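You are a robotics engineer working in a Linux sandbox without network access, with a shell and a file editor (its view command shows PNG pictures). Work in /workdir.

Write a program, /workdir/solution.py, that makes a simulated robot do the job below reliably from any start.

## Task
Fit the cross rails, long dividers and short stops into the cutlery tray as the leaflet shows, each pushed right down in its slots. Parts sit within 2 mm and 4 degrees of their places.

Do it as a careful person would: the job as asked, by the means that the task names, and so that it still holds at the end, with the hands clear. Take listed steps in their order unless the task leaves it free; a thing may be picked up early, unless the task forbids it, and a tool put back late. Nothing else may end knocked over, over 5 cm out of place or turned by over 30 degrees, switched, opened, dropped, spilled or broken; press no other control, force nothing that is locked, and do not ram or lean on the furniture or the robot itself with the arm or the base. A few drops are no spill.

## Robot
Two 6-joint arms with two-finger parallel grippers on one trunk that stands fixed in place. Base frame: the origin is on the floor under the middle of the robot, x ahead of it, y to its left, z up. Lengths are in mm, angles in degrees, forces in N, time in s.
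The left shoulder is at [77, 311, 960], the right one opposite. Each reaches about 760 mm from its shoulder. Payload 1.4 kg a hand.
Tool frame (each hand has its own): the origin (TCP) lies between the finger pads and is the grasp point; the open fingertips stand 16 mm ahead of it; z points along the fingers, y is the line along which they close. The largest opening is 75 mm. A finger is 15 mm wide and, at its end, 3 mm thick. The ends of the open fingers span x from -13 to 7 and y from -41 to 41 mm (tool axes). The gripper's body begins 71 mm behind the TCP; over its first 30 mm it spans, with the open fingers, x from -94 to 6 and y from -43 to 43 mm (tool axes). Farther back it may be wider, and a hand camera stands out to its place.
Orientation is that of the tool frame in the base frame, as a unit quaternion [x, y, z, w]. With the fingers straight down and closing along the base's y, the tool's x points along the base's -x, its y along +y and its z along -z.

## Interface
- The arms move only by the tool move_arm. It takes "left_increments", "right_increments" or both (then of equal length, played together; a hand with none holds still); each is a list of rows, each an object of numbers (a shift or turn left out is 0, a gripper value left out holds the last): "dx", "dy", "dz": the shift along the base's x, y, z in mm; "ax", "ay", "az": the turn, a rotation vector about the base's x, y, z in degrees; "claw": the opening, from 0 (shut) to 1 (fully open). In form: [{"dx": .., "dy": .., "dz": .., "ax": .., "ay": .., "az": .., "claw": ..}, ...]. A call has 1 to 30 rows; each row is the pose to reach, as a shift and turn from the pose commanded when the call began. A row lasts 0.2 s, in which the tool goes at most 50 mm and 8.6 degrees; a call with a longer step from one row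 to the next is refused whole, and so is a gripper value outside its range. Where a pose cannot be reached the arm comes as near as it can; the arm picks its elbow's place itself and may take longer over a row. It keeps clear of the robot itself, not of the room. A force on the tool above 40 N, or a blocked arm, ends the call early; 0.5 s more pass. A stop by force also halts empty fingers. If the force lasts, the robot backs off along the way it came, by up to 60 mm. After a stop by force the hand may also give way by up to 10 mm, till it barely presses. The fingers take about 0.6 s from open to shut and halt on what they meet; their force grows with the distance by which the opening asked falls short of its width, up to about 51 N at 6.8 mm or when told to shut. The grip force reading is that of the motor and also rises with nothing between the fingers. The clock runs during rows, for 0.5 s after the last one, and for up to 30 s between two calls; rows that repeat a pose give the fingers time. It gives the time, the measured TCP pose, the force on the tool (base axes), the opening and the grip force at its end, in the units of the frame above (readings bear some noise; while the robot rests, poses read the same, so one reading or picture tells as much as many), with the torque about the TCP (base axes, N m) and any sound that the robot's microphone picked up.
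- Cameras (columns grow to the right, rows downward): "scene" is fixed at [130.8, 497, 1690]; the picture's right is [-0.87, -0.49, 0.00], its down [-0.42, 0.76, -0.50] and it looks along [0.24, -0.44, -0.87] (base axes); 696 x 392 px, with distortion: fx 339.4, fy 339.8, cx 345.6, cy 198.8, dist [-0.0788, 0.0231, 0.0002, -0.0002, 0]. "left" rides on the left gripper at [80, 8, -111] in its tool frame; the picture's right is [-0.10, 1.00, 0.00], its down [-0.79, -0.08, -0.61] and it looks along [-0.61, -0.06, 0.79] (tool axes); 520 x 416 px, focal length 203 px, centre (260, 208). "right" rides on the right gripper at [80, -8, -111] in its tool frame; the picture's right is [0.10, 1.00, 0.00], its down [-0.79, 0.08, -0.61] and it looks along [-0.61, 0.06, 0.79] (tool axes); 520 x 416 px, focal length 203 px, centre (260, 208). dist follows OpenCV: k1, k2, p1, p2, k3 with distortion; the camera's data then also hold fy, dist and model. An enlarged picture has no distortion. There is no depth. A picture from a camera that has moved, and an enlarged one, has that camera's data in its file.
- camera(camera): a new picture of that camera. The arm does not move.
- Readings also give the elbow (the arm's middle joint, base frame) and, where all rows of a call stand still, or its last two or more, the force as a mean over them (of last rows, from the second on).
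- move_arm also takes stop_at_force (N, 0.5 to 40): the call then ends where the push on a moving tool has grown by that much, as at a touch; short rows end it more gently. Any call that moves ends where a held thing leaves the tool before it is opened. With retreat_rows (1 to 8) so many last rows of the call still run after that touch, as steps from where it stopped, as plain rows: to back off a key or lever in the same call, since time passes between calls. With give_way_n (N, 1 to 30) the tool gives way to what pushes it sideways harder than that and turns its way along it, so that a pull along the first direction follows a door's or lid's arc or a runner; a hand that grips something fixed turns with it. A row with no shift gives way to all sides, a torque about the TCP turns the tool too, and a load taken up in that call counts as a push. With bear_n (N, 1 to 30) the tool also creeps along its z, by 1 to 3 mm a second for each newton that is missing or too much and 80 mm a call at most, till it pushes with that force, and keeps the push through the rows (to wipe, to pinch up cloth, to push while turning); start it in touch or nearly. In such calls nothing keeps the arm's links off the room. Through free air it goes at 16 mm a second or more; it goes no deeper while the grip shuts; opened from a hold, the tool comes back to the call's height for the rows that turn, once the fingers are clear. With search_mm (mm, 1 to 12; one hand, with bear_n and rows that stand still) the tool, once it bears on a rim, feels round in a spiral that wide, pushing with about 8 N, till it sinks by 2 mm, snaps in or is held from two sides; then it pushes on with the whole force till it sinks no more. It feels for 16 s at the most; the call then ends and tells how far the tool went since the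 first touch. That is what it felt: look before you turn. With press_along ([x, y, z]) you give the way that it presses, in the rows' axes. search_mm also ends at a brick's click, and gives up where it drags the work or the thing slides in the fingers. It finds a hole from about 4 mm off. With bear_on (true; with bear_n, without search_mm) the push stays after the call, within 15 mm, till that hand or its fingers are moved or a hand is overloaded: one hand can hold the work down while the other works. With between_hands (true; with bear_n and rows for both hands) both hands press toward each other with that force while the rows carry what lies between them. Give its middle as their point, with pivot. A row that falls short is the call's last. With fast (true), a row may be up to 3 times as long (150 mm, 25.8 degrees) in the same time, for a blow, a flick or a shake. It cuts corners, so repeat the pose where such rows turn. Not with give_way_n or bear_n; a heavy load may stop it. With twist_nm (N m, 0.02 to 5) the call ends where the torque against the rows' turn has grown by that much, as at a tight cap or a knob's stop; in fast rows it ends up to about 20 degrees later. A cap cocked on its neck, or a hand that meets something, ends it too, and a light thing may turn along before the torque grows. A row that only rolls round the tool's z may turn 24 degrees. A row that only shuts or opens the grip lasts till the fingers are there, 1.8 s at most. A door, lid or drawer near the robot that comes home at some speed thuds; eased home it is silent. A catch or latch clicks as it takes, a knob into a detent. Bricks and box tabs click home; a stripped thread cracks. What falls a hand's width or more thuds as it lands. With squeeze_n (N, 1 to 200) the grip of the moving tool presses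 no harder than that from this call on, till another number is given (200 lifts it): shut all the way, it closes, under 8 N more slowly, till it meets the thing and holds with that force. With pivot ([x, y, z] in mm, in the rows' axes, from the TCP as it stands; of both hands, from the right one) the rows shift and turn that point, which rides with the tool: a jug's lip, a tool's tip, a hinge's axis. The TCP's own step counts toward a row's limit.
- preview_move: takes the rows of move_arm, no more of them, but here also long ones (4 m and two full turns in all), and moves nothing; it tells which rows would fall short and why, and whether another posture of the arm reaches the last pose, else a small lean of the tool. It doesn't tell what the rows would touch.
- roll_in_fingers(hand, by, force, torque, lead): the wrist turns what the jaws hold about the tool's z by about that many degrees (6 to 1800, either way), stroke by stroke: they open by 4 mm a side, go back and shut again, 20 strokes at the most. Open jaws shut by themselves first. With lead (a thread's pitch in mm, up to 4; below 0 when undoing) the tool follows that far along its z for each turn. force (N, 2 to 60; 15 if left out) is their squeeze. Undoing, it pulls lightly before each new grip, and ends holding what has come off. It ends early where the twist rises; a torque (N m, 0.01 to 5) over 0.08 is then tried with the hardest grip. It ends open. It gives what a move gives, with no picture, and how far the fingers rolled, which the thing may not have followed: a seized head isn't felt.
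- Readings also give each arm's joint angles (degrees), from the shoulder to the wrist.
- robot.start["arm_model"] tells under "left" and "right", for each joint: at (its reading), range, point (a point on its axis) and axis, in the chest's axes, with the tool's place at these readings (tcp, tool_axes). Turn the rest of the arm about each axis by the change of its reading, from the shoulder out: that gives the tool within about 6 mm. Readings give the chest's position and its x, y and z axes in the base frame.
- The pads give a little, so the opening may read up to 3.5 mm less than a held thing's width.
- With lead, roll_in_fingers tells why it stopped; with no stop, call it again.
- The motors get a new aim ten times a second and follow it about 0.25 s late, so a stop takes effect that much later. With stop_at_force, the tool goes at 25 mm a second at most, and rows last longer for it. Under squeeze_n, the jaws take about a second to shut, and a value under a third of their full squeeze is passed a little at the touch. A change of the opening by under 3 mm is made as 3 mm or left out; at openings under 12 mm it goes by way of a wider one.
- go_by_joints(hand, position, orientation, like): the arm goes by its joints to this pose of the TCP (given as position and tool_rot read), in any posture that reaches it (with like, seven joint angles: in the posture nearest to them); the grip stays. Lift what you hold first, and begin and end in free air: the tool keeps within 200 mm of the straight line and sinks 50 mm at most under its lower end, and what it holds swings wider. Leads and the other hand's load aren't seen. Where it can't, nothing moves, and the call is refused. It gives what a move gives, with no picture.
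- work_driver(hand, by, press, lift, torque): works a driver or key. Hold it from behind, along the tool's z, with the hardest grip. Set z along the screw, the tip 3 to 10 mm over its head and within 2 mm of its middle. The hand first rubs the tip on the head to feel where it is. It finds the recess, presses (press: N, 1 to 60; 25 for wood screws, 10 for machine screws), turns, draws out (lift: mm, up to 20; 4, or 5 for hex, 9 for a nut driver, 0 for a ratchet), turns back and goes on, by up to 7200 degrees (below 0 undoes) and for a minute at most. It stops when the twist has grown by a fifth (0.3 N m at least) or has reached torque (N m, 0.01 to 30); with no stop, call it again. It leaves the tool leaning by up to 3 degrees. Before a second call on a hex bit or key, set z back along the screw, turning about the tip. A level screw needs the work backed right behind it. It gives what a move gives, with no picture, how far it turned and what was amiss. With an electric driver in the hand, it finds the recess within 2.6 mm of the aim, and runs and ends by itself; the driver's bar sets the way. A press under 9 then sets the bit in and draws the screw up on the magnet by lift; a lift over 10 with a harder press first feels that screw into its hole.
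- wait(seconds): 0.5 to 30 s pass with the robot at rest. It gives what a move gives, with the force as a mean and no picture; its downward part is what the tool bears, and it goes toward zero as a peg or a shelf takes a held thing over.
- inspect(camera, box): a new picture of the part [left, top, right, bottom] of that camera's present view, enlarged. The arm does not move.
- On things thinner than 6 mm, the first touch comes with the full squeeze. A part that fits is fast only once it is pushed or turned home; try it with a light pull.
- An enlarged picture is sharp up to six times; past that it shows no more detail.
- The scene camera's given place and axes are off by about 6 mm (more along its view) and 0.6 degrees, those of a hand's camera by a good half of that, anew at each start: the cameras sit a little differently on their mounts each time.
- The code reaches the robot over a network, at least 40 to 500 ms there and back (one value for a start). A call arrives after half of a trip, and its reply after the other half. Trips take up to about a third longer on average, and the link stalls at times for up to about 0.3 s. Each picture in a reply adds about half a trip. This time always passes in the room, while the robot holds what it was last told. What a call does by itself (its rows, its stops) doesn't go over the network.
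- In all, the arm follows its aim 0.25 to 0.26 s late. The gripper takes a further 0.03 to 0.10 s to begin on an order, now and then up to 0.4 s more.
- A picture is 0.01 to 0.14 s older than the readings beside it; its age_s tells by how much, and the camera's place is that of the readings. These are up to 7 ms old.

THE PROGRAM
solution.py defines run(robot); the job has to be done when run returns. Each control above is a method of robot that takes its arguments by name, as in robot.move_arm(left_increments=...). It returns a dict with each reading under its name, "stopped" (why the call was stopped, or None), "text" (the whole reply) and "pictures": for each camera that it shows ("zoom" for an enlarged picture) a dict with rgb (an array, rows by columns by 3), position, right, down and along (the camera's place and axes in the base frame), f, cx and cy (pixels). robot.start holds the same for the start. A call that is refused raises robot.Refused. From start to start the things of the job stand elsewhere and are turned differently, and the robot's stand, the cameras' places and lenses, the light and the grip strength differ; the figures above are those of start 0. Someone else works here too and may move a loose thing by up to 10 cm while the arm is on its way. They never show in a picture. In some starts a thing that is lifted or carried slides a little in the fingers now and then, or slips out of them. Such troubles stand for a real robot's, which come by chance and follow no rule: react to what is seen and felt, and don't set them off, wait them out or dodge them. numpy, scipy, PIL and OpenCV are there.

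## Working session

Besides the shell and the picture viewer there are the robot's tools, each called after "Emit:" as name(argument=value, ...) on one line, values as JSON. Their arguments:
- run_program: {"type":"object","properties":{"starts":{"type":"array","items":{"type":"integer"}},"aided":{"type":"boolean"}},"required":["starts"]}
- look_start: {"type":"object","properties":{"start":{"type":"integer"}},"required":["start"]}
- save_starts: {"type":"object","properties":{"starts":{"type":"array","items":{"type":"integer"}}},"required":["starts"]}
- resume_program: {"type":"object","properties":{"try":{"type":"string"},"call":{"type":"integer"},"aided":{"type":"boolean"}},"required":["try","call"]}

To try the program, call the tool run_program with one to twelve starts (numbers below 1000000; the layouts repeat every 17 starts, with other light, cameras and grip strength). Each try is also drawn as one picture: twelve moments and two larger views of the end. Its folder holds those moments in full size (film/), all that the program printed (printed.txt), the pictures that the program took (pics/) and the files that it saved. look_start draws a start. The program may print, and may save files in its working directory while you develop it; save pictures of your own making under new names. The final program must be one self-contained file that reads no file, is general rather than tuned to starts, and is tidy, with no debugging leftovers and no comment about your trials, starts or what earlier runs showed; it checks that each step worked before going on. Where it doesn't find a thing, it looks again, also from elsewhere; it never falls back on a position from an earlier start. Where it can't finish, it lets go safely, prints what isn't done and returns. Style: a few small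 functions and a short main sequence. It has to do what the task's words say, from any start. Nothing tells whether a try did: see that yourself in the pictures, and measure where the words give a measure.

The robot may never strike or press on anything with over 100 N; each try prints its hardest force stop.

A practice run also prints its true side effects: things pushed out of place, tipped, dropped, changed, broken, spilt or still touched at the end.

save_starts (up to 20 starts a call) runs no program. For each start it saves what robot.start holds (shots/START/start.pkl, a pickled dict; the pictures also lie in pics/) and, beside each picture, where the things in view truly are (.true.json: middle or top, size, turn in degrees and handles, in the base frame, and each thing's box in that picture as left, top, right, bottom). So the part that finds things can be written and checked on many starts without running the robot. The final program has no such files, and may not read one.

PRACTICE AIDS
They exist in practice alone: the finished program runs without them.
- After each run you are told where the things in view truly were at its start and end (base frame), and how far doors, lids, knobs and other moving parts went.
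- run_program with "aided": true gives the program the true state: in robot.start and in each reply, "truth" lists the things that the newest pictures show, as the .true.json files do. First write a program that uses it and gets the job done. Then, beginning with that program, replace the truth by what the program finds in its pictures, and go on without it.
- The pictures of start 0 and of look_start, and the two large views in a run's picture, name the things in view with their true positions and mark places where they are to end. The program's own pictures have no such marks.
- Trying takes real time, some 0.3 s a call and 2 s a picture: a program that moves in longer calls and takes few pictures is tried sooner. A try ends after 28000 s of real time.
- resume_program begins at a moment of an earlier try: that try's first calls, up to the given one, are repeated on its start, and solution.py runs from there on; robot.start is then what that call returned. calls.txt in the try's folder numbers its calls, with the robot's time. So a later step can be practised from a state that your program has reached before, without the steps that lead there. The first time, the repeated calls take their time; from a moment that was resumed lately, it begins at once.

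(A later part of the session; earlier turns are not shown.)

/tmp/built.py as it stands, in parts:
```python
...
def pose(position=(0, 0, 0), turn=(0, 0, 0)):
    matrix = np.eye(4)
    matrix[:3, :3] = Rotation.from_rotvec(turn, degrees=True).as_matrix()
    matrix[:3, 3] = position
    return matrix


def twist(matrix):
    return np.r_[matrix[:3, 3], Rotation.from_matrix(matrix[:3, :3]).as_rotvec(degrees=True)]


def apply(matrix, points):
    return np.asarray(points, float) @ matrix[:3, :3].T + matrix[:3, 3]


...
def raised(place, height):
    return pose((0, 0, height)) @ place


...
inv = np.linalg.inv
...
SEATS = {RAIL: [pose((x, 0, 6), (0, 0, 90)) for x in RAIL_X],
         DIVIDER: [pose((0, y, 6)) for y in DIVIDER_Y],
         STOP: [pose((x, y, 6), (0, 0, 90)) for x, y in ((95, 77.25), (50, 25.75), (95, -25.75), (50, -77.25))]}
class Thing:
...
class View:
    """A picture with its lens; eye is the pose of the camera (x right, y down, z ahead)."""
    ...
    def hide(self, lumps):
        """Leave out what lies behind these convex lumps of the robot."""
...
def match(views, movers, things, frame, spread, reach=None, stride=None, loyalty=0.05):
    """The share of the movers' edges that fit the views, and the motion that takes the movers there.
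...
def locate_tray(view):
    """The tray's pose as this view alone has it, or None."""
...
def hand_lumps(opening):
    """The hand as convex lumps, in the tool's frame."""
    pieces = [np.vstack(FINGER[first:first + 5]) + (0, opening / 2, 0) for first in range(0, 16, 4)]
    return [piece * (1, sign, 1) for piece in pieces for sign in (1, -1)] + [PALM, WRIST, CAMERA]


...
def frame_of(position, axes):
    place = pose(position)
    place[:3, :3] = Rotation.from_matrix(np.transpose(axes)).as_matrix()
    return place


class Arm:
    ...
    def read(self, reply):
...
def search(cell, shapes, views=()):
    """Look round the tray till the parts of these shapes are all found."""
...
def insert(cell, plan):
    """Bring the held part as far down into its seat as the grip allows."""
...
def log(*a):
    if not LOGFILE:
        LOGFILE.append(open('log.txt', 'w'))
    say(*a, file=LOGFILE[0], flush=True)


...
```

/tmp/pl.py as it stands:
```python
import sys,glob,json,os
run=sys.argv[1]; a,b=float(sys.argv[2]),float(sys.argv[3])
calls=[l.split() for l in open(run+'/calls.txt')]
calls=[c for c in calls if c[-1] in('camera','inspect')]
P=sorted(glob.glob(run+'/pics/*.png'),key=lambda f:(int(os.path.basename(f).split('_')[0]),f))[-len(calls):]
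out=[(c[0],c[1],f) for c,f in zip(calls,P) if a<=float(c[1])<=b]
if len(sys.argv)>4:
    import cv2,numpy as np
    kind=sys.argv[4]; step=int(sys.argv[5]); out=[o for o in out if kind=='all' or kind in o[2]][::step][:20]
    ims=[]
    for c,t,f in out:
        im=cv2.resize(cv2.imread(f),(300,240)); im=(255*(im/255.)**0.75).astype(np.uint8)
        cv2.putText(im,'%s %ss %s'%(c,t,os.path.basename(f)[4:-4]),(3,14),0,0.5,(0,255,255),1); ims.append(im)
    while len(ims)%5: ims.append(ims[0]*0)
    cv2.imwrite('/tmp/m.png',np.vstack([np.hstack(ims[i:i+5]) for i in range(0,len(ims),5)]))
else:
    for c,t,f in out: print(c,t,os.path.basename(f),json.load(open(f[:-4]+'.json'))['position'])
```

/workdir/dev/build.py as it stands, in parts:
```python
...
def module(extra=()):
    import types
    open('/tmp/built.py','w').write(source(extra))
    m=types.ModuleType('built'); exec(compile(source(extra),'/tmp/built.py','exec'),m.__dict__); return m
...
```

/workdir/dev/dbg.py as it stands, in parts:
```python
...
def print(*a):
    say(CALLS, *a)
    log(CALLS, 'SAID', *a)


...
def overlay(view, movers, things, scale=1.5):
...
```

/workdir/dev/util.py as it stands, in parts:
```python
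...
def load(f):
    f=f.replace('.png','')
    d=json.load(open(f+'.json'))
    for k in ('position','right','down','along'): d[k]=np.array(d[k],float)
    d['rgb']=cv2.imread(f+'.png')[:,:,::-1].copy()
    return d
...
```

View /tmp/m.png

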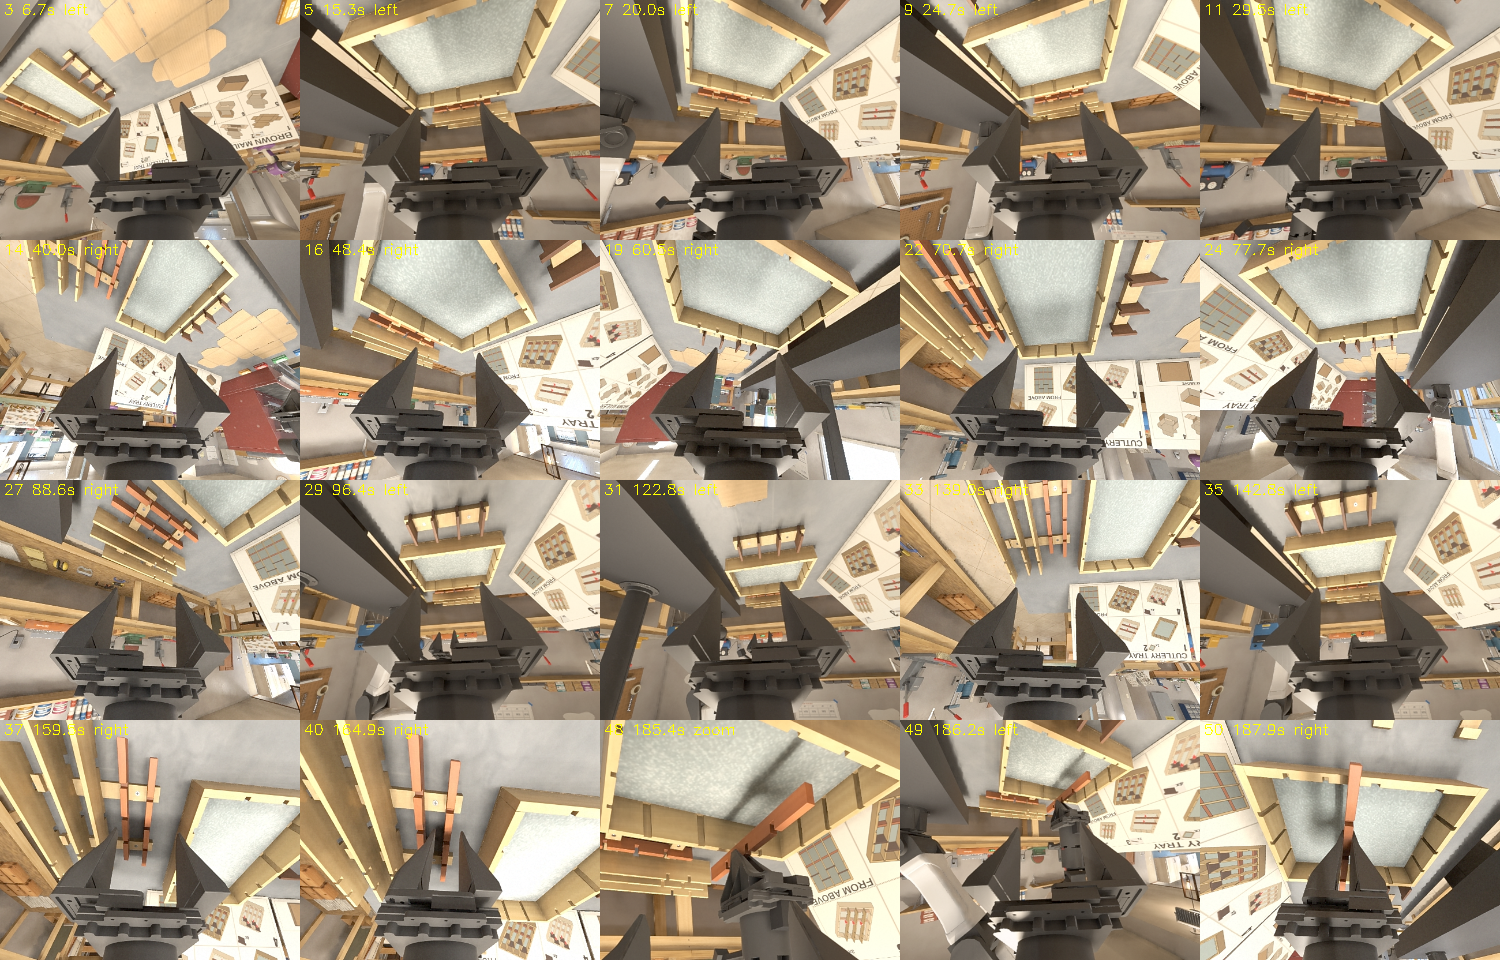

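```bash
cd /workdir/dev; cat src/b_wsearch.py | sed -n 1,200p; grep -h "miss joints" ../runs/038_*/log.txt ../runs/029_*/log.txt | awk 'NR%4==0' | sed 's/.*base=/base=/' | head -40
```

```text
GRID = 3
GROUND = np.stack(np.meshgrid(np.arange(90, 900, GRID), np.arange(-750, 750, GRID)), -1)
Fit = namedtuple('Fit', 'share pose')


def best_fit(fits):
    return max(fits, key=lambda fit: fit.share, default=Fit(0, None))


def colour_map(views, height, colours, near):
    """How much like one of these colours each spot of a level plane looks; near views count most."""
    points = np.dstack([GROUND, np.full(GROUND.shape[:2], height)])
    total, count = 0, 0.1
    for view in views:
        pixels = view.project(points)
        seen = view.inside(pixels) / (1 + (np.linalg.norm(points - view.eye[:3, 3], axis=-1) / near) ** 6)
        difference = np.log(sample(view.rgb, pixels) + 15)[:, :, None] - np.log(np.minimum(np.multiply(colours, view.exposure()), 255) + 15)
        light = difference.mean(-1, keepdims=True)
        likeness = np.exp(-(((difference - light) / 0.15) ** 2).sum(-1) - (light[..., 0] / 0.5) ** 2).max(-1)
        total, count = total + likeness * seen, count + seen
    return (total / count).astype(np.float32)


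def pattern_mean(image, points, turn):
    """The map's mean over a pattern of points, for each place of the pattern at this turn."""
    cells = np.round(apply(pose(turn=(0, 0, turn)), points)[:, :2] / GRID).astype(int)
    half = np.abs(cells).max(0)
    kernel = np.zeros(2 * half[::-1] + 1, np.float32)
    np.add.at(kernel, tuple((cells + half).T[::-1]), 1 / len(cells))
    return cv2.filter2D(image, -1, kernel, borderType=cv2.BORDER_CONSTANT)


def within(place, half_sides):
    """The spots of the map that lie in a rectangle round this pose."""
    return (np.abs((GROUND - place[:2, 3]) @ place[:2, :2]) < half_sides).all(-1)


def best_places(score, turns, z, apart, count):
    """The poses at the highest peaks of the maps score(turn), some way apart lengthwise or across."""
    maps = np.array([score(turn) for turn in turns])
    best, places = maps.max(0), []
    while len(places) < count and best.max() > 0.05:
        i, j = np.unravel_index(best.argmax(), best.shape)
        places.append(pose((*GROUND[i, j], z), (0, 0, turns[maps[:, i, j].argmax()])))
        debug('peak', score=best.max(), at=twist(places[-1])[[0, 1, 5]])
        best[within(places[-1], apart)] = 0
    return places


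def tray_places(view):
    """Where a wooden rim surrounds felt."""
    rim = cv2.dilate(colour_map([view], TABLE_Z + 56, WOOD, 900), np.ones((5, 5)))
    felt = colour_map([view], TABLE_Z + 6, [FELT], 900)
    ring = TRAY.points[TRAY.points[:, 2] == 56]
    floor = corners(np.linspace(-110, 110, 23), np.linspace(-70, 70, 15), 0)
    walls = [ring[ring[:, axis] * sign >= TRAY.size[axis] / 2 - 10] for axis, sign in product((0, 1), (1, -1))]

    def score(turn):
        return np.prod([pattern_mean(rim, wall, turn) + 0.1 for wall in walls], 0) ** 0.5 * pattern_mean(felt, floor, turn)

    return best_places(score, np.arange(-90, 90, 4), TABLE_Z, 25, 4)


def locate_tray(view):
    """The tray's pose as this view alone has it, or None."""
    def fitted(place):
        tray = Thing(TRAY, place)
        for reach in ((12, 12, 30, 0, 0, 4), (6, 6, 15, 0, 0, 2), None):
            share, motion = match([view], [tray], [tray], raised(tray.pose, 40), (6, 6, 12, 3, 3, 3), reach, (3, 3, 15, 1, 1, 2))
            tray.pose = motion @ tray.pose
        debug('tray', view, [tray], [tray], share=share, shown=view.shows(tray), at=twist(tray.pose))
        return Fit(share * (view.shows(tray) > 0.75), tray.pose)

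    best = best_fit(map(fitted, tray_places(view)))
    return best_fit([best, fitted(best.pose @ HALF_TURN)]).pose if best.share > 0.72 else None


def ridge_map(view, height):
    """How much each spot of a level plane looks like a narrow, bright strip of wood."""
    brightness = sample(view.soft[..., 0], view.project(np.dstack([GROUND, np.full(GROUND.shape[:2], height)])))
    ridge = cv2.morphologyEx(brightness, cv2.MORPH_TOPHAT, np.ones((5, 5)))
    return np.minimum(ridge / 0.25, 1) * np.sqrt(colour_map([view], height, WOOD, 330))


def part_places(views, shape, tray):
    """Where a bar of this shape's length and colour stands, clear of the tray."""
    length, width, height = shape.size
    top, side = colour_map(views, FOOT_Z + height, shape.colours[:1], 330), colour_map(views, FOOT_Z + 0.6 * height, shape.colours, 330)
    images = [np.sqrt(top * side)] + [0.6 * ridge_map(view, FOOT_Z + height - 2) for view in views[-2:] if shape is DIVIDER]
    images = [image * ~within(tray.pose, TRAY.size[:2] / 2 + 6) for image in images]
    bar, flanks = (corners(np.arange(-length / 2, length / 2), ys, 0) for ys in ((0,), (-width / 2 - 9, width / 2 + 9)))
    ends = corners(np.outer((-1, 1), length / 2 + np.arange(4, 15)).ravel(), 0, 0)

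    def score(turn):
        return np.max([pattern_mean(image, bar, turn) - pattern_mean(image, flanks, turn) - 0.4 * pattern_mean(image, ends, turn)
                       for image in images], 0)

    return best_places(score, np.arange(-90, 90, 400 / length), FOOT_Z, (0.7 * length, 12), 8)
base=[24.3 -6.8 -1.1  0.2 -0.1  0.5]
base=[ 15.8 -22.1  -0.8  -0.3  -0.5   1. ]
base=[23.3 -7.2 -0.3  0.2 -0.1  0.5]
base=[ 12.2 -29.4   0.8  -0.7  -0.3   1. ]
base=[19.5 -3.5  1.3  0.4  0.2  0.3]
base=[ 13.8 -24.5   0.4  -0.4  -0.3   0.9]
base=[20.4 -3.2  1.8  0.4 -0.1  0.1]
base=[  8.3 -25.1   1.5  -0.6  -0.2   0.5]
base=[22.7 -8.7 -1.1  0.3 -0.1  0.3]
base=[ 10.2 -25.8  -0.2  -0.5  -0.2   0.6]
base=[18.8 -6.4  1.5  0.3  0.   0.1]
base=[  5.3 -22.6   0.3  -0.6  -0.    0.1]
base=[-31.6 -12.2   1.8   0.8   0.    1.6]
base=[-14.1 -32.4   5.   -0.7  -0.    0.2]
base=[-16.8  -5.8  -1.5   0.4   0.3   0.5]
base=[  2.7 -25.2   0.   -0.4  -0.4   0.9]
base=[-3.  40.3 -1.8  0.4 -0.4 -1.6]
base=[-9.8 25.7  0.6 -0.2 -0.2 -2.4]
base=[-12.8  15.3   0.6   0.3   0.   -1.6]
base=[-9.  -0.3  2.3 -0.5 -0.1 -2.6]
base=[-19.2  -2.4   1.9   0.7   0.4   0.7]
base=[  3.  -25.7  -0.5  -0.4  -0.4   1. ]
base=[  8.9 -20.4   2.5   0.4  -0.3  -0.1]
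base=[ -1.3 -31.4  -1.5  -0.1   0.1   0.9]
base=[29.9 -9.9 -3.2  0.4 -0.3  0.9]
base=[ 15.8 -22.4   1.3  -0.3  -0.4   1.5]
base=[-26.9  25.1   1.7   0.7  -0.1  -0.6]
base=[-12.9   8.6  -0.2  -0.2  -0.1  -0.7]
base=[-9.8 24.9 -2.7  0.4 -0.  -2.7]
base=[-27.3 -16.7   0.2   0.2  -0.2   1.1]
base=[-17.1 -12.    1.3  -0.1  -0.   -0.6]
base=[17.4  5.4  2.4  0.2 -0.   0.2]
base=[15.  -7.4 -0.2 -0.5 -0.6 -0.8]
base=[22.9 18.   0.6  0.4 -0.8 -0.8]
base=[-15.2   7.    0.3  -0.1   0.4  -1.2]
```

```bash
cd /workdir/dev; cat src/b_vision.py
```

```text
class View:
    """A picture with its lens; eye is the pose of the camera (x right, y down, z ahead)."""

    def __init__(self, picture, eye):
        self.rgb, self.eye = picture['rgb'].astype(np.float32), eye
        self.soft = np.log(cv2.GaussianBlur(self.rgb, (0, 0), 1.3) + 15)
        self.focal, self.centre = picture['f'], np.array([picture['cx'], picture['cy']]) - 0.5
        self.size = np.array(self.rgb.shape[1::-1])
        self.free = np.ones(self.rgb.shape[:2], np.uint8)
        self.glare = cv2.erode(self.rgb[..., 1], np.ones((3, 3))) > 240

    def project(self, points):
        local = apply(inv(self.eye), points)
        return local[..., :2] / np.maximum(local[..., 2:], 1) * self.focal + self.centre

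    def index(self, pixels):
        return tuple(np.moveaxis(np.clip(pixels + 0.5, 0, self.size - 1).astype(int), -1, 0)[::-1])

    def inside(self, pixels):
        return ((pixels > 3) & (pixels < self.size - 4)).all(-1) & (self.free[self.index(pixels)] > 0)

    def exposure(self):
        """How much brighter than usual the grey table looks."""
        grey = (self.soft[..., 0] - self.soft[..., 2] < 0.12) & (self.rgb[..., 1] > 70) & (self.free > 0)
        return np.median(np.r_[self.rgb[grey, 1], TABLE_COLOUR[1]]) / TABLE_COLOUR[1]

    def shows(self, thing):
        return self.inside(self.project(thing.points)).mean()

    def hide(self, lumps):
        """Leave out what lies behind these convex lumps of the robot."""
        for lump in lumps:
            lump = lump[apply(inv(self.eye), lump)[:, 2] > 25]
            if len(lump) > 2:
                hull = cv2.convexHull(self.project(lump).astype(np.int32))
                cv2.fillConvexPoly(self.free, hull, 0)
                cv2.polylines(self.free, [hull], True, 0, 5)
        return self


Edges = namedtuple('Edges', 'view points normals steps weights')
# Shadows change the brightness but not the hue, so a step in hue counts three times.
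TINT = 3 * np.eye(3) - 2 / 3


def sample(image, pixels):
    bands = np.array_split(pixels.astype(np.float32), len(pixels) // 30000 + 1)
    return np.concatenate([cv2.remap(image, band, None, cv2.INTER_LINEAR, borderMode=cv2.BORDER_REPLICATE) for band in bands])


def cast(origin, targets, things):
    """For rays through the targets: how far they get (1 at the target) and the colour that they meet."""
    reach = np.full(len(targets), np.inf)
    colour = np.tile(np.array(TABLE_COLOUR, float), (len(targets), 1))
    for thing in things:
        back = inv(thing.pose)
        start = apply(back, origin)
        rays = apply(back, targets) - start + 1e-9
        ends = ((thing.shape.boxes - start)[:, :, :, None] / rays.T).astype(np.float32)
        entries, leave = np.minimum(ends[:, 0], ends[:, 1]), np.maximum(ends[:, 0], ends[:, 1]).min(1)
        enter = entries.max(1)
        enter = np.where((enter < leave) & (enter > 0), enter, np.inf)
        first, index = enter.argmin(0), np.arange(len(targets))
        distance = enter[first, index]
        top = np.abs(thing.pose[2, entries[first, :, index].argmax(1)]) > 0.7
        shade = np.where(top[:, None], *thing.shape.colours)
        if thing.shape is TRAY:
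            shade[top & (start[2] + np.minimum(distance, 9) * rays[:, 2] < 7)] = FELT
        nearer = distance < reach
        reach[nearer], colour[nearer] = distance[nearer], shade[nearer]
    return reach, colour


def visible_edges(view, movers, things):
    """Edge points of the movers that the view shows, their normals in the picture and the colour step across.

    Their weights favour the short edges, which alone tell where a long part lies lengthwise."""
    points = np.vstack([m.points for m in movers])
    tangents = np.vstack([m.shape.tangents @ m.pose[:3, :3].T for m in movers])
    origin = view.eye[:3, 3]
    keep = view.inside(view.project(points)) & (np.abs((unit(points - origin) * tangents).sum(1)) < 0.97)
    points, tangents = points[keep], tangents[keep]
    distance = np.linalg.norm(points - origin, axis=1)
    keep = cast(origin, points, things)[0] > 1 - 0.5 / distance
    points, tangents, distance = points[keep], tangents[keep], distance[keep]
    aside = unit(np.cross(tangents, points - origin)) * np.maximum(0.6, 1.2 * distance / view.focal)[:, None]
    step = np.log(cast(origin, points + aside, things)[1] / cast(origin, points - aside, things)[1]) @ TINT
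    keep = np.linalg.norm(step, axis=1) > 0.3
    points, tangents, aside, step = points[keep], tangents[keep], aside[keep], step[keep]
    pixels = view.project(points)
    normals = unit(view.project(points + 0.1 * tangents) - pixels)[:, ::-1] * (1, -1)
    normals *= np.sign(((view.project(points + aside) - pixels) * normals).sum(1, keepdims=True))
    lengthwise = np.abs(tangents @ movers[0].pose[:3, 0]) > 0.7
    weights = (np.where(lengthwise, lengthwise.sum(), (~lengthwise).sum()) + 10) ** -0.5
    return Edges(view, points, normals, unit(step) @ TINT, weights)


def find_edges(view, pixels, normals, steps, reach):
    """How far along each normal the expected colour step lies, and how clear it is (0 to 1)."""
    offsets = np.arange(-reach - 2, reach + 2.01, 0.5)
    line = pixels[:, None] + offsets[:, None] * normals[:, None]
    along = (normals[:, ::-1] * (1, -1))[:, None]
    colours = sum(sample(view.rgb, line + shift * along) for shift in (-1.5, 0, 1.5)) / 3
    rise = colours[:, 4:] + colours[:, 3:-1] - colours[:, 1:-3] - colours[:, :-4]
    level = colours.mean(1, keepdims=True) + 15
    rise = (rise / level * steps[:, None]).sum(-1)
    before, here, after = rise[:, :-2], rise[:, 1:-1], rise[:, 2:]
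    offsets = offsets[3:-3]
    clear = np.where((here >= before) & (here > after), np.clip(here / 0.5, 0, 2), 0)
    best = (np.sqrt(clear) * np.exp(-(offsets / (reach + 1)) ** 2)).argmax(1)
    before, here, after, clear = (a[np.arange(len(best)), best] for a in (before, here, after, clear))
    fraction = np.clip((before - after) / (2 * np.minimum(before - 2 * here + after, -1e-9)), -1, 1)
    return offsets[best] + 0.5 * fraction, np.clip(clear * 1.3 - 0.3, 0, 1)


def fit_edges(edges, frame, start, spread, reaches=(5, 3, 2)):
    """The share of the edges that fit, and the motion that lays them on the pictures'.

    It is sought from start on; start and its likely error, spread, are shifts and turns in the given frame."""
    state, prior = np.array(start, float), np.diag(1 / np.array(spread, float) ** 2)
    nudges = [frame @ pose(*np.split(0.01 * e, 2)) @ inv(frame) for e in np.eye(6)]
    for reach in reaches:
        slopes, gaps, clear, counts = [], [], [], []
        for view, points, normals, steps, weights in edges:
            points = apply(frame @ pose(state[:3], state[3:]) @ inv(frame), points)
            pixels = view.project(points)
            gap, weight = find_edges(view, pixels, normals, steps, reach)
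            slopes.append(np.transpose([((view.project(apply(n, points)) - pixels) * normals).sum(1) / 0.01 for n in nudges]))
            gaps.append(gap)
            clear.append(weight * view.inside(pixels))
            counts.append(weights * np.where(view.glare[view.index(pixels)], 0.1, 1))
        slopes, gaps, clear = np.vstack(slopes), np.concatenate(gaps), np.concatenate(clear)
        change = np.zeros(6)
        for scale in np.geomspace(reach, max(0.5, reach / 5), 6):
            weight = clear / (1 + ((gaps - slopes @ change) / scale) ** 2) ** 2 / (2 * scale) ** 2
            normal = (slopes.T * weight) @ slopes + prior
            change = np.linalg.solve(normal, (slopes.T * weight) @ gaps - prior @ (state - start))
        state += change
    fits = (np.abs(gaps - slopes @ change) < 1.2) & (clear > 0.1)
    return np.average(fits, weights=np.concatenate(counts)), frame @ pose(state[:3], state[3:]) @ inv(frame)


def likely_starts(edges, frame, reach, stride, count=4):
    """The shifts and turns of a lattice in the given frame at which the edges come closest to the pictures'."""
    lattice = np.stack(np.meshgrid(*[np.arange(-round(r / s), round(r / s) + 1) * s for r, s in zip(reach, stride)], indexing='ij'), -1)
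    starts = lattice.reshape(-1, 6)
    turns = Rotation.from_rotvec(starts[:, 3:], degrees=True).as_matrix()
    score = np.zeros(len(starts))
    for view, points, normals, steps, weights in edges:
        chosen = np.searchsorted(weights.cumsum(), np.linspace(0, 0.999, min(160, len(points))) * weights.sum())
        pixels = view.project(apply(frame, apply(inv(frame), points[chosen]) @ turns.transpose(0, 2, 1) + starts[:, None, :3]))
        aside = 1.7 * normals[chosen]
        rise = ((sample(view.soft, pixels + aside) - sample(view.soft, pixels - aside)) * steps[chosen]).sum(-1)
        score += (np.clip(rise, -0.1, 0.35) * view.inside(pixels)).mean(1) * weights.sum()
    peaks = np.flatnonzero(score == maximum_filter(score.reshape(lattice.shape[:-1]), 3).ravel())
    return list(starts[peaks[np.argsort(-score[peaks])[:count]]])


def match(views, movers, things, frame, spread, reach=None, stride=None, loyalty=0.05):
    """The share of the movers' edges that fit the views, and the motion that takes the movers there.

    A place that the search of the lattice finds must fit better by loyalty than the one near the present pose."""
    edges = [edge for edge in (visible_edges(view, movers, things) for view in views) if len(edge.points) > 3]
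    if sum(len(edge.points) for edge in edges) < 15:
        return 0.0, np.eye(4)
    starts = [np.zeros(6)] + (likely_starts(edges, frame, reach, stride) if np.any(reach) else [])
    fits = [fit_edges(edges, frame, start, spread) for start in starts]
    return max(fits, key=lambda fit: fit[0] + loyalty * (fit is fits[0]))
```

```bash
cd /workdir/dev; cat > /tmp/way.py <<'E'
import sys,json,glob,os,pickle
sys.path.insert(0,'/workdir/dev')
import numpy as np,cv2,build
os.chdir('/tmp')
V=build.module(['dbg.py'])
REC=[]
V.debug=V._debug=lambda tag,*a,**k: REC.append(k) if tag=='tray' else None
for run in sys.argv[1:]:
    d='/workdir/runs/'+run
    P=sorted([f for f in glob.glob(d+'/pics/*.png') if not os.path.basename(f).startswith('000')],key=lambda f:(int(os.path.basename(f).split('_')[0]),f))
    for f in [P[0]]+[[f for f in P if 'right' in f][0]]:
        p=json.load(open(f[:-4]+'.json')); p['rgb']=cv2.imread(f)[:,:,::-1]
        eye=V.frame_of(p['position'],[p[k] for k in('right','down','along')])
        mount=V.frame_of((80,8,-111),[[-.1,1,0],[-.79,-.08,-.61],[-.61,-.06,.79]]) if 'left' in os.path.basename(f) else V.frame_of((80,-8,-111),[[.1,1,0],[-.79,.08,-.61],[-.61,.06,.79]])
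        v=V.View(p,eye).hide([V.apply(eye@V.inv(mount),l) for l in V.hand_lumps(75)])
        REC.clear(); s=V.locate_tray(v)
        print(run,os.path.basename(f),None if s is None else np.round(V.twist(s)[[0,1,5]]),'best %.2f turned %.2f'%(max(k['share'] for k in REC[:-1]),REC[-1]['share']),flush=True)
E
cd ../runs; python3 /tmp/way.py 039_start264 039_start256 039_start261 039_start262 039_start255 039_start268 039_start257
```

```text
039_start264 004_left.png [ 317. -166.  180.] best 0.78 turned 0.80
039_start264 019_right.png [ 332. -182.   -1.] best 0.94 turned 0.82
039_start256 004_left.png [ 353. -184.   -0.] best 0.81 turned 0.75
039_start256 018_right.png [ 360. -158.   -2.] best 0.95 turned 0.80
039_start261 004_left.png None best 0.61 turned 0.38
039_start261 019_right.png [ 382. -182.    2.] best 0.97 turned 0.87
039_start262 003_left.png [562.  31.   1.] best 0.92 turned 0.87
039_start262 018_right.png [538.  44.  -1.] best 0.87 turned 0.83
039_start255 003_left.png [528.  22.   1.] best 0.88 turned 0.84
039_start255 018_right.png [550.  51.   2.] best 0.88 turned 0.83
039_start268 003_left.png [397. 170.  49.] best 0.90 turned 0.78
039_start268 021_right.png [402. 185.  45.] best 0.86 turned 0.81
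039_start257 003_left.png [450.  35.  -0.] best 0.94 turned 0.83
039_start257 018_right.png [429.  43.   2.] best 0.94 turned 0.84
```

```bash
cd /workdir/dev; cat > /tmp/way2.py <<'E'
import sys,json,glob,os,pickle
sys.path.insert(0,'/workdir/dev')
import numpy as np,cv2,build
os.chdir('/tmp')
V=build.module(['dbg.py'])
REC=[]
V.debug=V._debug=lambda tag,*a,**k: REC.append(k) if tag=='tray' else None
d='/workdir/runs/'+sys.argv[1]
P=sorted([f for f in glob.glob(d+'/pics/*.png') if not os.path.basename(f).startswith('000') and 'zoom' not in f],key=lambda f:(int(os.path.basename(f).split('_')[0]),f))
for f in P[int(sys.argv[2]):int(sys.argv[3])]:
    p=json.load(open(f[:-4]+'.json')); p['rgb']=cv2.imread(f)[:,:,::-1]
    eye=V.frame_of(p['position'],[p[k] for k in('right','down','along')])
    mount=V.frame_of((80,8,-111),[[-.1,1,0],[-.79,-.08,-.61],[-.61,-.06,.79]]) if 'left' in os.path.basename(f) else V.frame_of((80,-8,-111),[[.1,1,0],[-.79,.08,-.61],[-.61,.06,.79]])
    v=V.View(p,eye).hide([V.apply(eye@V.inv(mount),l) for l in V.hand_lumps(75)])
    out=[]
    for x,y in ((345,-165),(413,-148)):
        for turn in (0,180):
            tray=V.Thing(V.TRAY,V.pose((x,y,740),(0,0,turn)))
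            for reach in ((30,30,30,0,0,4),(6,6,15,0,0,2),None):
                share,motion=V.match([v],[tray],[tray],V.raised(tray.pose,40),(6,6,12,3,3,3),reach,(3,3,15,1,1,2))
                tray.pose=motion@tray.pose
            out.append('%.2f'%share)
    print(os.path.basename(f),'first place 0/180:',*out[:2],' moved place 0/180:',*out[2:],flush=True)
E
python3 /tmp/way2.py 039_start264 0 20
```

```text
004_left.png first place 0/180: 0.78 0.74  moved place 0/180: 0.50 0.48
007_left.png first place 0/180: 0.86 0.73  moved place 0/180: 0.34 0.30
009_left.png first place 0/180: 0.88 0.75  moved place 0/180: 0.46 0.46
012_left.png first place 0/180: 0.84 0.73  moved place 0/180: 0.37 0.33
015_left.png first place 0/180: 0.87 0.74  moved place 0/180: 0.40 0.39
019_right.png first place 0/180: 0.94 0.82  moved place 0/180: 0.47 0.50
022_right.png first place 0/180: 0.89 0.78  moved place 0/180: 0.32 0.37
026_right.png first place 0/180: 0.92 0.80  moved place 0/180: 0.35 0.33
030_right.png first place 0/180: 0.94 0.76  moved place 0/180: 0.51 0.55
033_right.png first place 0/180: 0.92 0.80  moved place 0/180: 0.41 0.39
037_right.png first place 0/180: 0.99 0.78  moved place 0/180: 0.47 0.46
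040_left.png first place 0/180: 0.82 0.78  moved place 0/180: 0.36 0.41
043_left.png first place 0/180: 0.82 0.75  moved place 0/180: 0.40 0.38
046_right.png first place 0/180: 0.95 0.85  moved place 0/180: 0.52 0.48
048_left.png first place 0/180: 0.84 0.77  moved place 0/180: 0.35 0.36
051_right.png first place 0/180: 0.50 0.55  moved place 0/180: 0.92 0.83
054_right.png first place 0/180: 0.42 0.43  moved place 0/180: 0.59 0.45
065_left.png first place 0/180: 0.40 0.60  moved place 0/180: 0.84 0.74
066_right.png first place 0/180: 0.41 0.38  moved place 0/180: 0.80 0.58
071_right.png first place 0/180: 0.40 0.41  moved place 0/180: 0.74 0.61
```

```bash
cd /workdir/dev; python3 /tmp/pl.py ../runs/039_start262 90 420 | awk '{printf "%s %s %s %s%s%s; ", $1,$2,$3,$4,$5,$6}' | cut -c1-5000; python3 /tmp/pl.py ../runs/039_start262 95 330 zoom 2
```

```text
32 94.5 041_right.png [401.8,-166.8,907.4]; 35 98.5 044_right.png [402.0,-166.5,863.1]; 44 115.6 056_zoom.png [223.1,212.4,1120.6]; 45 115.9 057_right.png [465.7,-117.8,904.4]; 48 118.9 061_zoom.png [223.1,212.4,1120.5]; 49 119.1 062_right.png [462.9,-111.9,884.7]; 52 122.0 065_zoom.png [223.0,212.3,1120.5]; 53 122.2 066_right.png [463.5,-113.0,877.6]; 55 124.4 068_zoom.png [223.0,212.3,1120.4]; 56 124.7 069_right.png [462.3,-113.9,852.6]; 58 128.0 072_zoom.png [222.9,212.3,1120.4]; 59 128.3 073_right.png [464.1,-104.9,855.7]; 62 137.4 077_zoom.png [222.8,212.3,1120.3]; 63 137.7 078_right.png [463.4,-93.9,869.8]; 66 147.2 082_zoom.png [222.7,212.3,1120.2]; 67 147.5 083_right.png [463.5,-81.4,882.2]; 70 157.4 087_zoom.png [222.6,212.3,1120.2]; 71 157.6 088_right.png [459.3,-72.7,889.5]; 74 166.5 092_zoom.png [222.7,212.2,1120.1]; 75 166.7 093_right.png [454.0,-67.8,893.3]; 79 172.1 097_zoom.png [222.7,212.2,1120.1]; 80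 172.3 098_right.png [448.7,-75.3,942.7]; 86 185.7 106_zoom.png [222.6,212.2,1120.0]; 87 185.9 107_right.png [460.8,-56.4,918.7]; 94 199.0 115_zoom.png [222.6,212.2,1120.0]; 95 199.3 116_right.png [460.3,-56.8,912.7]; 102 212.4 124_zoom.png [222.5,212.2,1120.0]; 103 212.6 125_right.png [460.4,-57.2,913.8]; 109 227.0 132_left.png [331.9,1.6,1011.5]; 110 227.3 133_zoom.png [331.9,1.6,1011.5]; 112 233.4 135_left.png [401.4,234.4,986.6]; 113 233.7 136_zoom.png [401.4,234.4,986.6]; 116 244.7 140_right.png [483.6,-168.2,1011.4]; 117 244.9 141_zoom.png [483.6,-168.2,1011.4]; 120 267.3 145_left.png [458.3,168.7,923.0]; 123 271.7 148_left.png [458.2,170.5,883.4]; 132 287.1 158_zoom.png [261.6,-117.9,987.9]; 133 287.3 159_right.png [261.6,-117.9,987.9]; 134 288.5 160_left.png [518.7,192.4,877.8]; 137 292.5 164_left.png [449.9,180.0,870.2]; 150 316.9 178_left.png [328.3,0.2,1009.9]; 151 317.1 179_zoom.png [328.3,0.2,1009.9]; 153 323.2 182_left.png [414.1,174.3,1034.5]; 154 323.4 183_zoom.png [414.1,174.3,1034.5]; 157 334.2 186_right.png [478.8,-168.5,1007.2]; 158 334.4 187_zoom.png [478.8,-168.5,1007.2]; 161 356.9 191_left.png [465.8,165.9,928.0]; 164 361.1 194_left.png [459.2,172.7,883.7]; 172 375.5 203_zoom.png [271.1,-125.8,997.1]; 173 375.7 204_right.png [271.1,-125.8,997.1]; 174 376.8 205_left.png [539.2,183.9,894.4]; 180 383.5 211_zoom.png [271.2,-125.6,997.1]; 181 383.7 212_left.png [526.3,183.4,871.9]; 186 388.1 217_zoom.png [271.2,-125.5,997.2]; 187 388.4 218_left.png [525.4,183.8,866.9]; 190 391.2 222_zoom.png [271.3,-125.4,997.2]; 191 391.4 223_left.png [524.5,184.0,860.4]; 193 398.3 225_zoom.png [271.3,-125.3,997.3]; 194 398.5 226_left.png [524.9,181.2,850.9]; 196 401.2 228_zoom.png [271.4,-125.3,997.3]; 197 401.4 229_left.png [525.0,184.7,815.3]; 202 409.5 234_zoom.png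 [271.5,-125.1,997.3]; 203 409.7 235_left.png [525.0,183.0,863.2]; 
```

View /tmp/m.png

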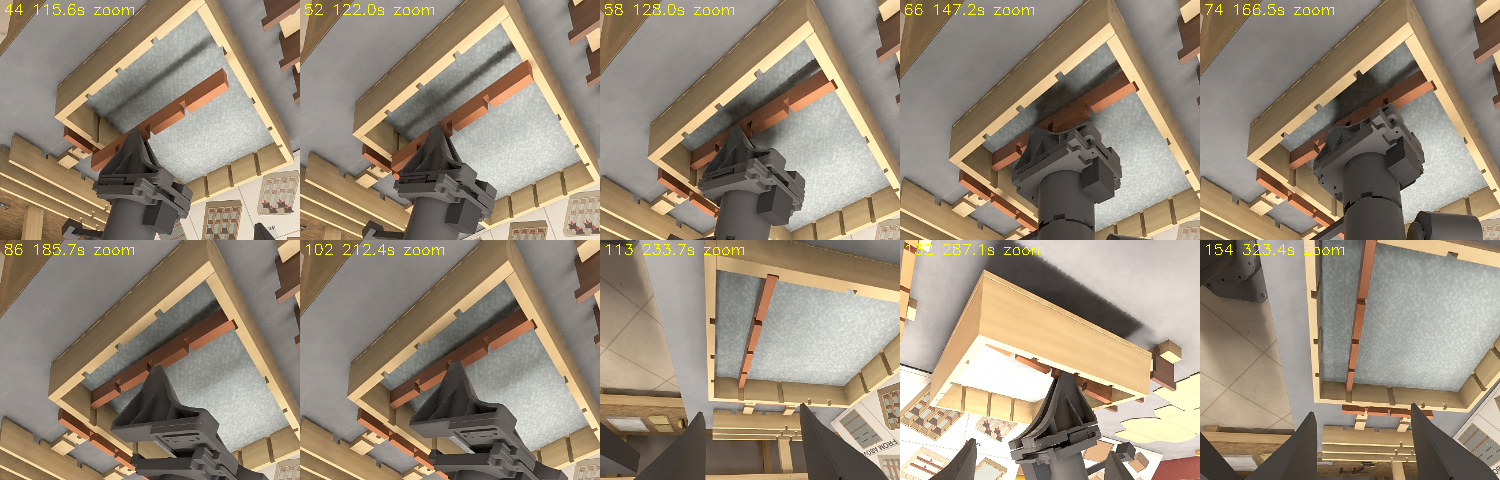

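```bash
cd /workdir/dev; cat > /tmp/tilt.py <<'E'
import sys,json,glob,os,pickle
sys.path.insert(0,'/workdir/dev')
import numpy as np,cv2,build
os.chdir('/tmp')
V=build.module(['dbg.py'])
V.debug=V._debug=lambda *a,**k: None
d='/workdir/runs/039_start262/pics/'
ims=[]
for name in sys.argv[1:]:
    f=d+name+'.png'
    p=json.load(open(f[:-4]+'.json')); p['rgb']=cv2.imread(f)[:,:,::-1]
    eye=V.frame_of(p['position'],[p[k] for k in('right','down','along')])
    v=V.View(p,eye)
    tray=V.Thing(V.TRAY,V.pose((545,35,740)))
    for reach in ((30,30,30,0,0,6),(6,6,15,0,0,2),None):
        share,motion=V.match([v],[tray],[tray],V.raised(tray.pose,40),(6,6,12,3,3,3),reach,(3,3,15,1,1,2))
        tray.pose=motion@tray.pose
    seat=tray.pose@V.SEATS[V.RAIL][0]
    rail=V.Thing(V.RAIL,V.raised(seat,28))
    for reach in ((0,0,30,0,12,0),(0,0,3,0,2,0),None):
        s,motion=V.match([v],[rail],[tray,rail],V.raised(rail.pose,11),(.3,.3,2,.3,1,.2),reach,(1,1,1.5,1,.7,1))
        rail.pose=motion@rail.pose
    rel=V.inv(seat)@rail.pose
    print(name,'tray %.2f rail %.2f'%(share,s),'ends',np.round(V.apply(rel,[(-103.5,0,0),(103.5,0,0)])[:,2],1),'pitch %.1f'%V.twist(rel)[4],flush=True)
    im=V.overlay(v,[rail],[tray,rail],1.0); cv2.putText(im,name,(3,16),0,.6,(0,255,255),2); ims.append(cv2.resize(im,(480,384)))
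while len(ims)%3: ims.append(ims[0]*0)
cv2.imwrite('/tmp/m.png',np.vstack([np.hstack(ims[i:i+3]) for i in range(0,len(ims),3)]))
E
python3 /tmp/tilt.py 061_zoom 065_zoom 068_zoom 072_zoom 077_zoom 082_zoom 092_zoom 097_zoom 106_zoom 124_zoom 136_zoom 183_zoom
```

```text
061_zoom tray 0.75 rail 0.58 ends [52.6 51.9] pitch 0.2
065_zoom tray 0.74 rail 0.59 ends [46.5 45.9] pitch 0.1
068_zoom tray 0.74 rail 0.72 ends [ 9.2 39.5] pitch -8.4
072_zoom tray 0.76 rail 0.65 ends [-1.1 26.6] pitch -7.7
077_zoom tray 0.78 rail 0.68 ends [-1.7 25.6] pitch -7.6
082_zoom tray 0.77 rail 0.65 ends [-2.1 24.9] pitch -7.5
092_zoom tray 0.67 rail 0.55 ends [-2.2 23.8] pitch -7.2
097_zoom tray 0.75 rail 0.83 ends [-2.1 23.1] pitch -7.0
106_zoom tray 0.73 rail 0.89 ends [-1.9 23.5] pitch -7.1
124_zoom tray 0.70 rail 0.77 ends [-1.8 23.5] pitch -7.0
136_zoom tray 0.89 rail 0.99 ends [-0.9 22.5] pitch -6.5
183_zoom tray 0.84 rail 0.95 ends [-0.9 23.5] pitch -6.8
```

View /tmp/m.png

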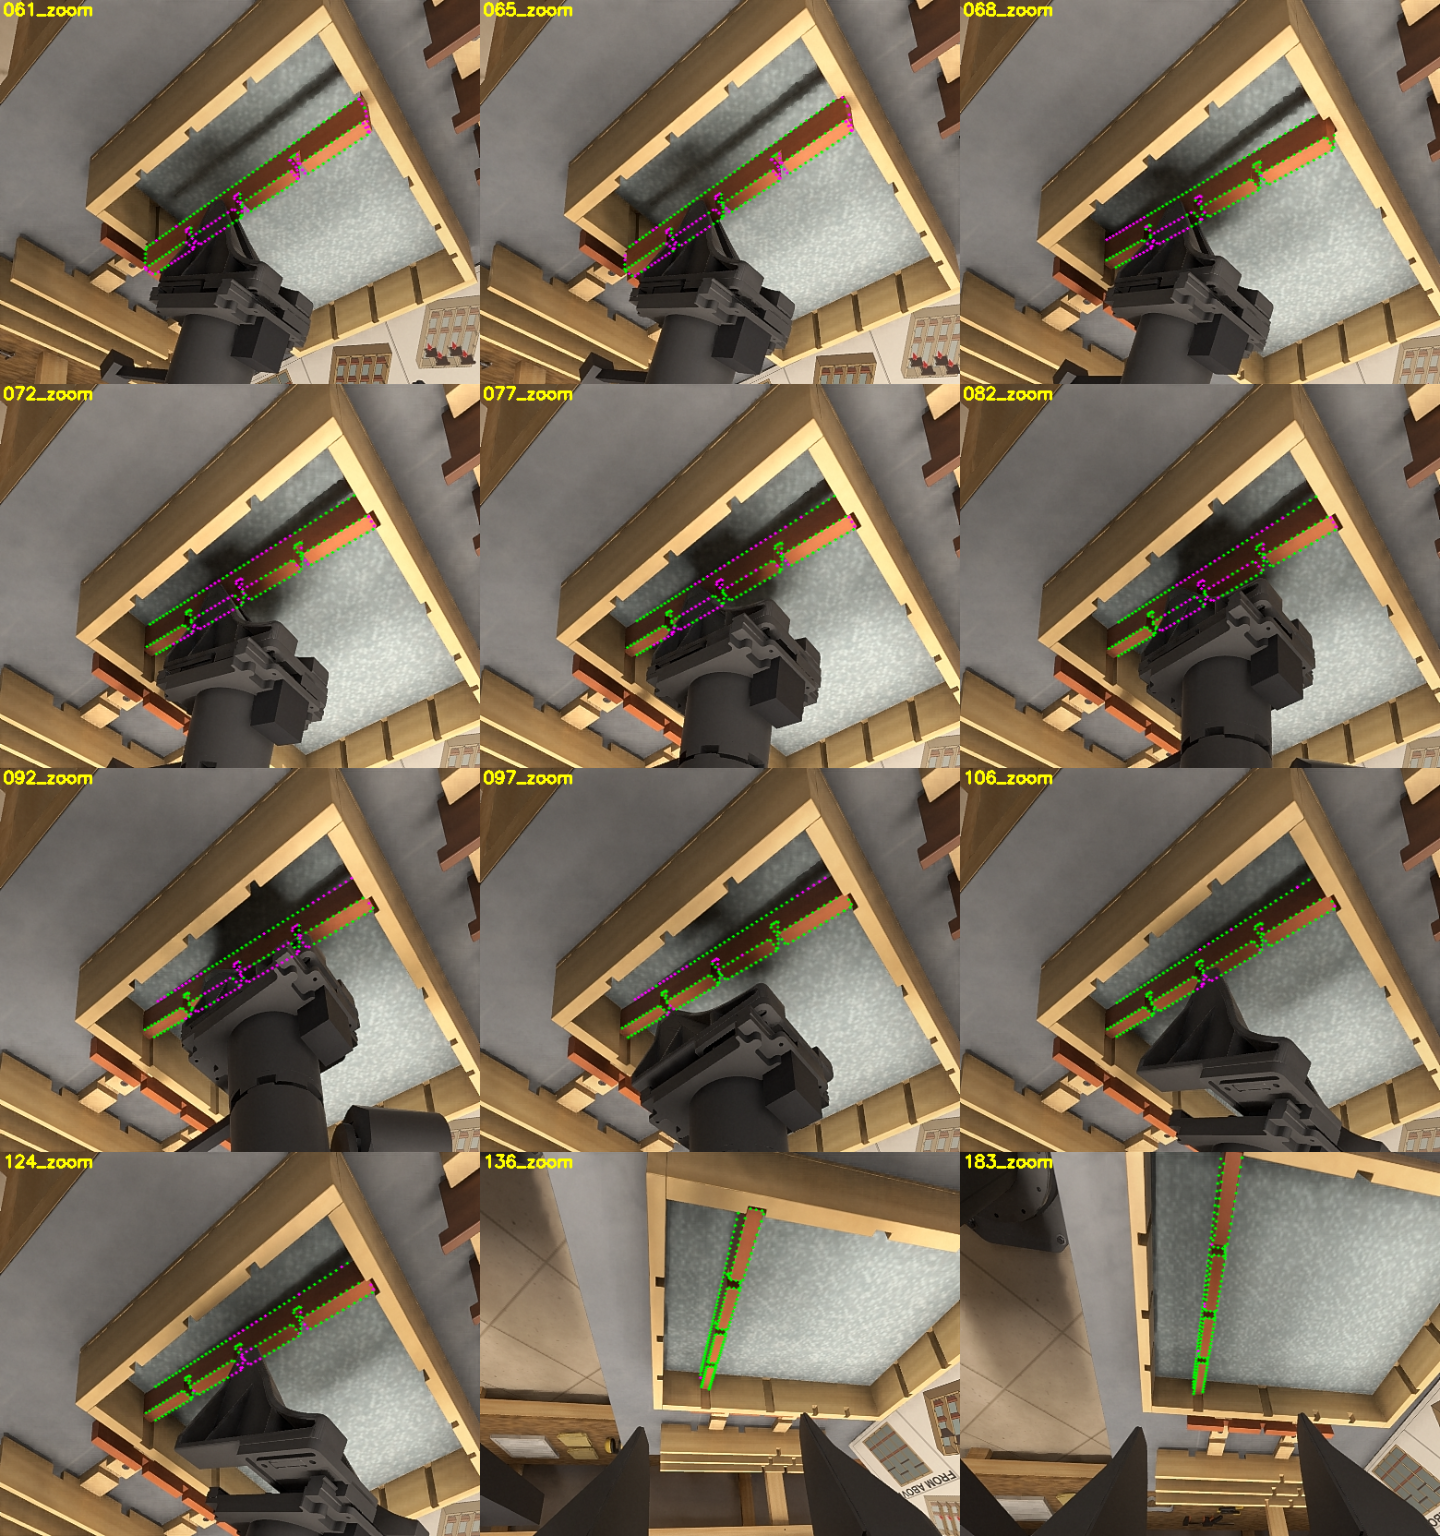

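```bash
cd /workdir/runs; python3 - <<'E'
import glob,re,numpy as np
tot={}
for f in sorted(glob.glob('02[3-9]_*/log.txt')+glob.glob('03*/log.txt')):
    for seg in open(f).read().split('=====')[1:]:
        name=re.search(r'name=(\w+ \w+)',seg)[1]
        if name=='short stop': continue
        H=[(np.array(m[1].split(),float),'home' in m[2],m[2]) for m in re.finditer(r'state .*? h=\[([^\]]*)\](.*)',seg)]
        if not H: continue
        t=tot.setdefault(name,[0,0,0]); t[0]+=1
        inside=[h for h,home,_ in H if h.min()<44]
        if inside and max(np.ptp(h) for h in inside)>7.5:
            t[1]+=1
            k=max(0,next(i for i,(h,_,_) in enumerate(H) if h.min()<44)-2)
            print(f.split('/')[0],name[6:9],' '.join('%s(%.0f,%.0f)'%('F'*home,*h) for h,home,_ in H[k:k+12]))
        t[2]+=sum(home for _,home,_ in H)>1
print(tot)
E
```

```text
023_start105 ivi (54,54) (49,50) (39,48) (31,52) (57,74) (54,55) (56,56) (49,44) (39,29) (5,2) (-0,-1) F(-0,-0)
023_start105 ivi (55,55) (50,49) (51,38) (72,59) (55,56) (56,55) (45,42) (11,8) (-0,-1) F(-1,-1)
023_start106 ivi (55,55) (48,46) (36,24) (4,-1) F(-0,-0)
023_start106 ivi (54,54) (49,46) (48,34) (76,58) (54,56) (54,55) (49,44) (47,34) (77,56) (56,58) (49,46) (47,33)
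023_start106 ivi (54,56) (48,45) (39,29) (5,2) (-0,-1) F(-0,-0)
023_start115 rai (54,54) (50,48) (50,40) (44,38) (12,10) (1,0) F(-0,0)
025_start5 rai (54,53) (48,50) (41,49) (36,42) (7,8) (4,2) (4,2) (4,2) (4,2) (4,2) (4,2) (4,2)
026_start200 ivi (77,63) (54,54) (48,43) (36,26) (1,-0) F(-0,-0)
026_start207 ivi (56,55) (48,45) (36,27) (2,-0) F(-0,-0)
026_start209 ivi (55,56) (49,50) (40,49) (38,48) (33,49) (59,61) (55,56) (55,55) (55,55) (43,39) (10,7) (0,-1)
028_start218 ivi (52,52) (54,55) (48,42) (35,24) (2,-0) F(-0,0)
029_start17 ivi (55,55) (50,46) (44,25) (46,-6) (46,9) (45,46) (44,44) (44,44) F(0,0) F(0,0) F(0,0) F(0,0)
029_start17 ivi (54,53) (48,44) (39,29) (6,5) (1,-0) F(0,0)
029_start235 ivi (54,55) (48,44) (38,28) (5,3) (1,-0) F(-0,-0)
029_start238 ivi (56,57) (54,56) (49,43) (37,24) (3,-1) F(-0,-0)
029_start46 rai (55,55) (50,51) (36,44) (11,13) (0,1) F(-0,-0)
030_start235 ivi (55,56) (57,58) (42,34) (8,5) (0,0) F(0,-0)
030_start235 ivi (72,70) (59,59) (49,44) (38,25) (3,0) F(-0,-0)
030_start235 ivi (76,76) (53,54) (48,44) (36,26) (2,-0) F(0,-0)
030_start238 ivi (-2,-2) (71,67) (54,53) (56,54) (49,49) (58,51) (54,53) (55,56) (48,44) (42,32) (12,8) (11,10)
030_start238 ivi (-11,2) (71,65) (54,53) (55,55) (47,43) (38,28) (3,-1) F(0,-0)
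038_start1053 rai (55,54) (48,50) (41,50) (37,41) (7,8) (3,2) F(-0,-0)
{'cross rail': [95, 4, 0], 'long divider': [123, 18, 2]}
```

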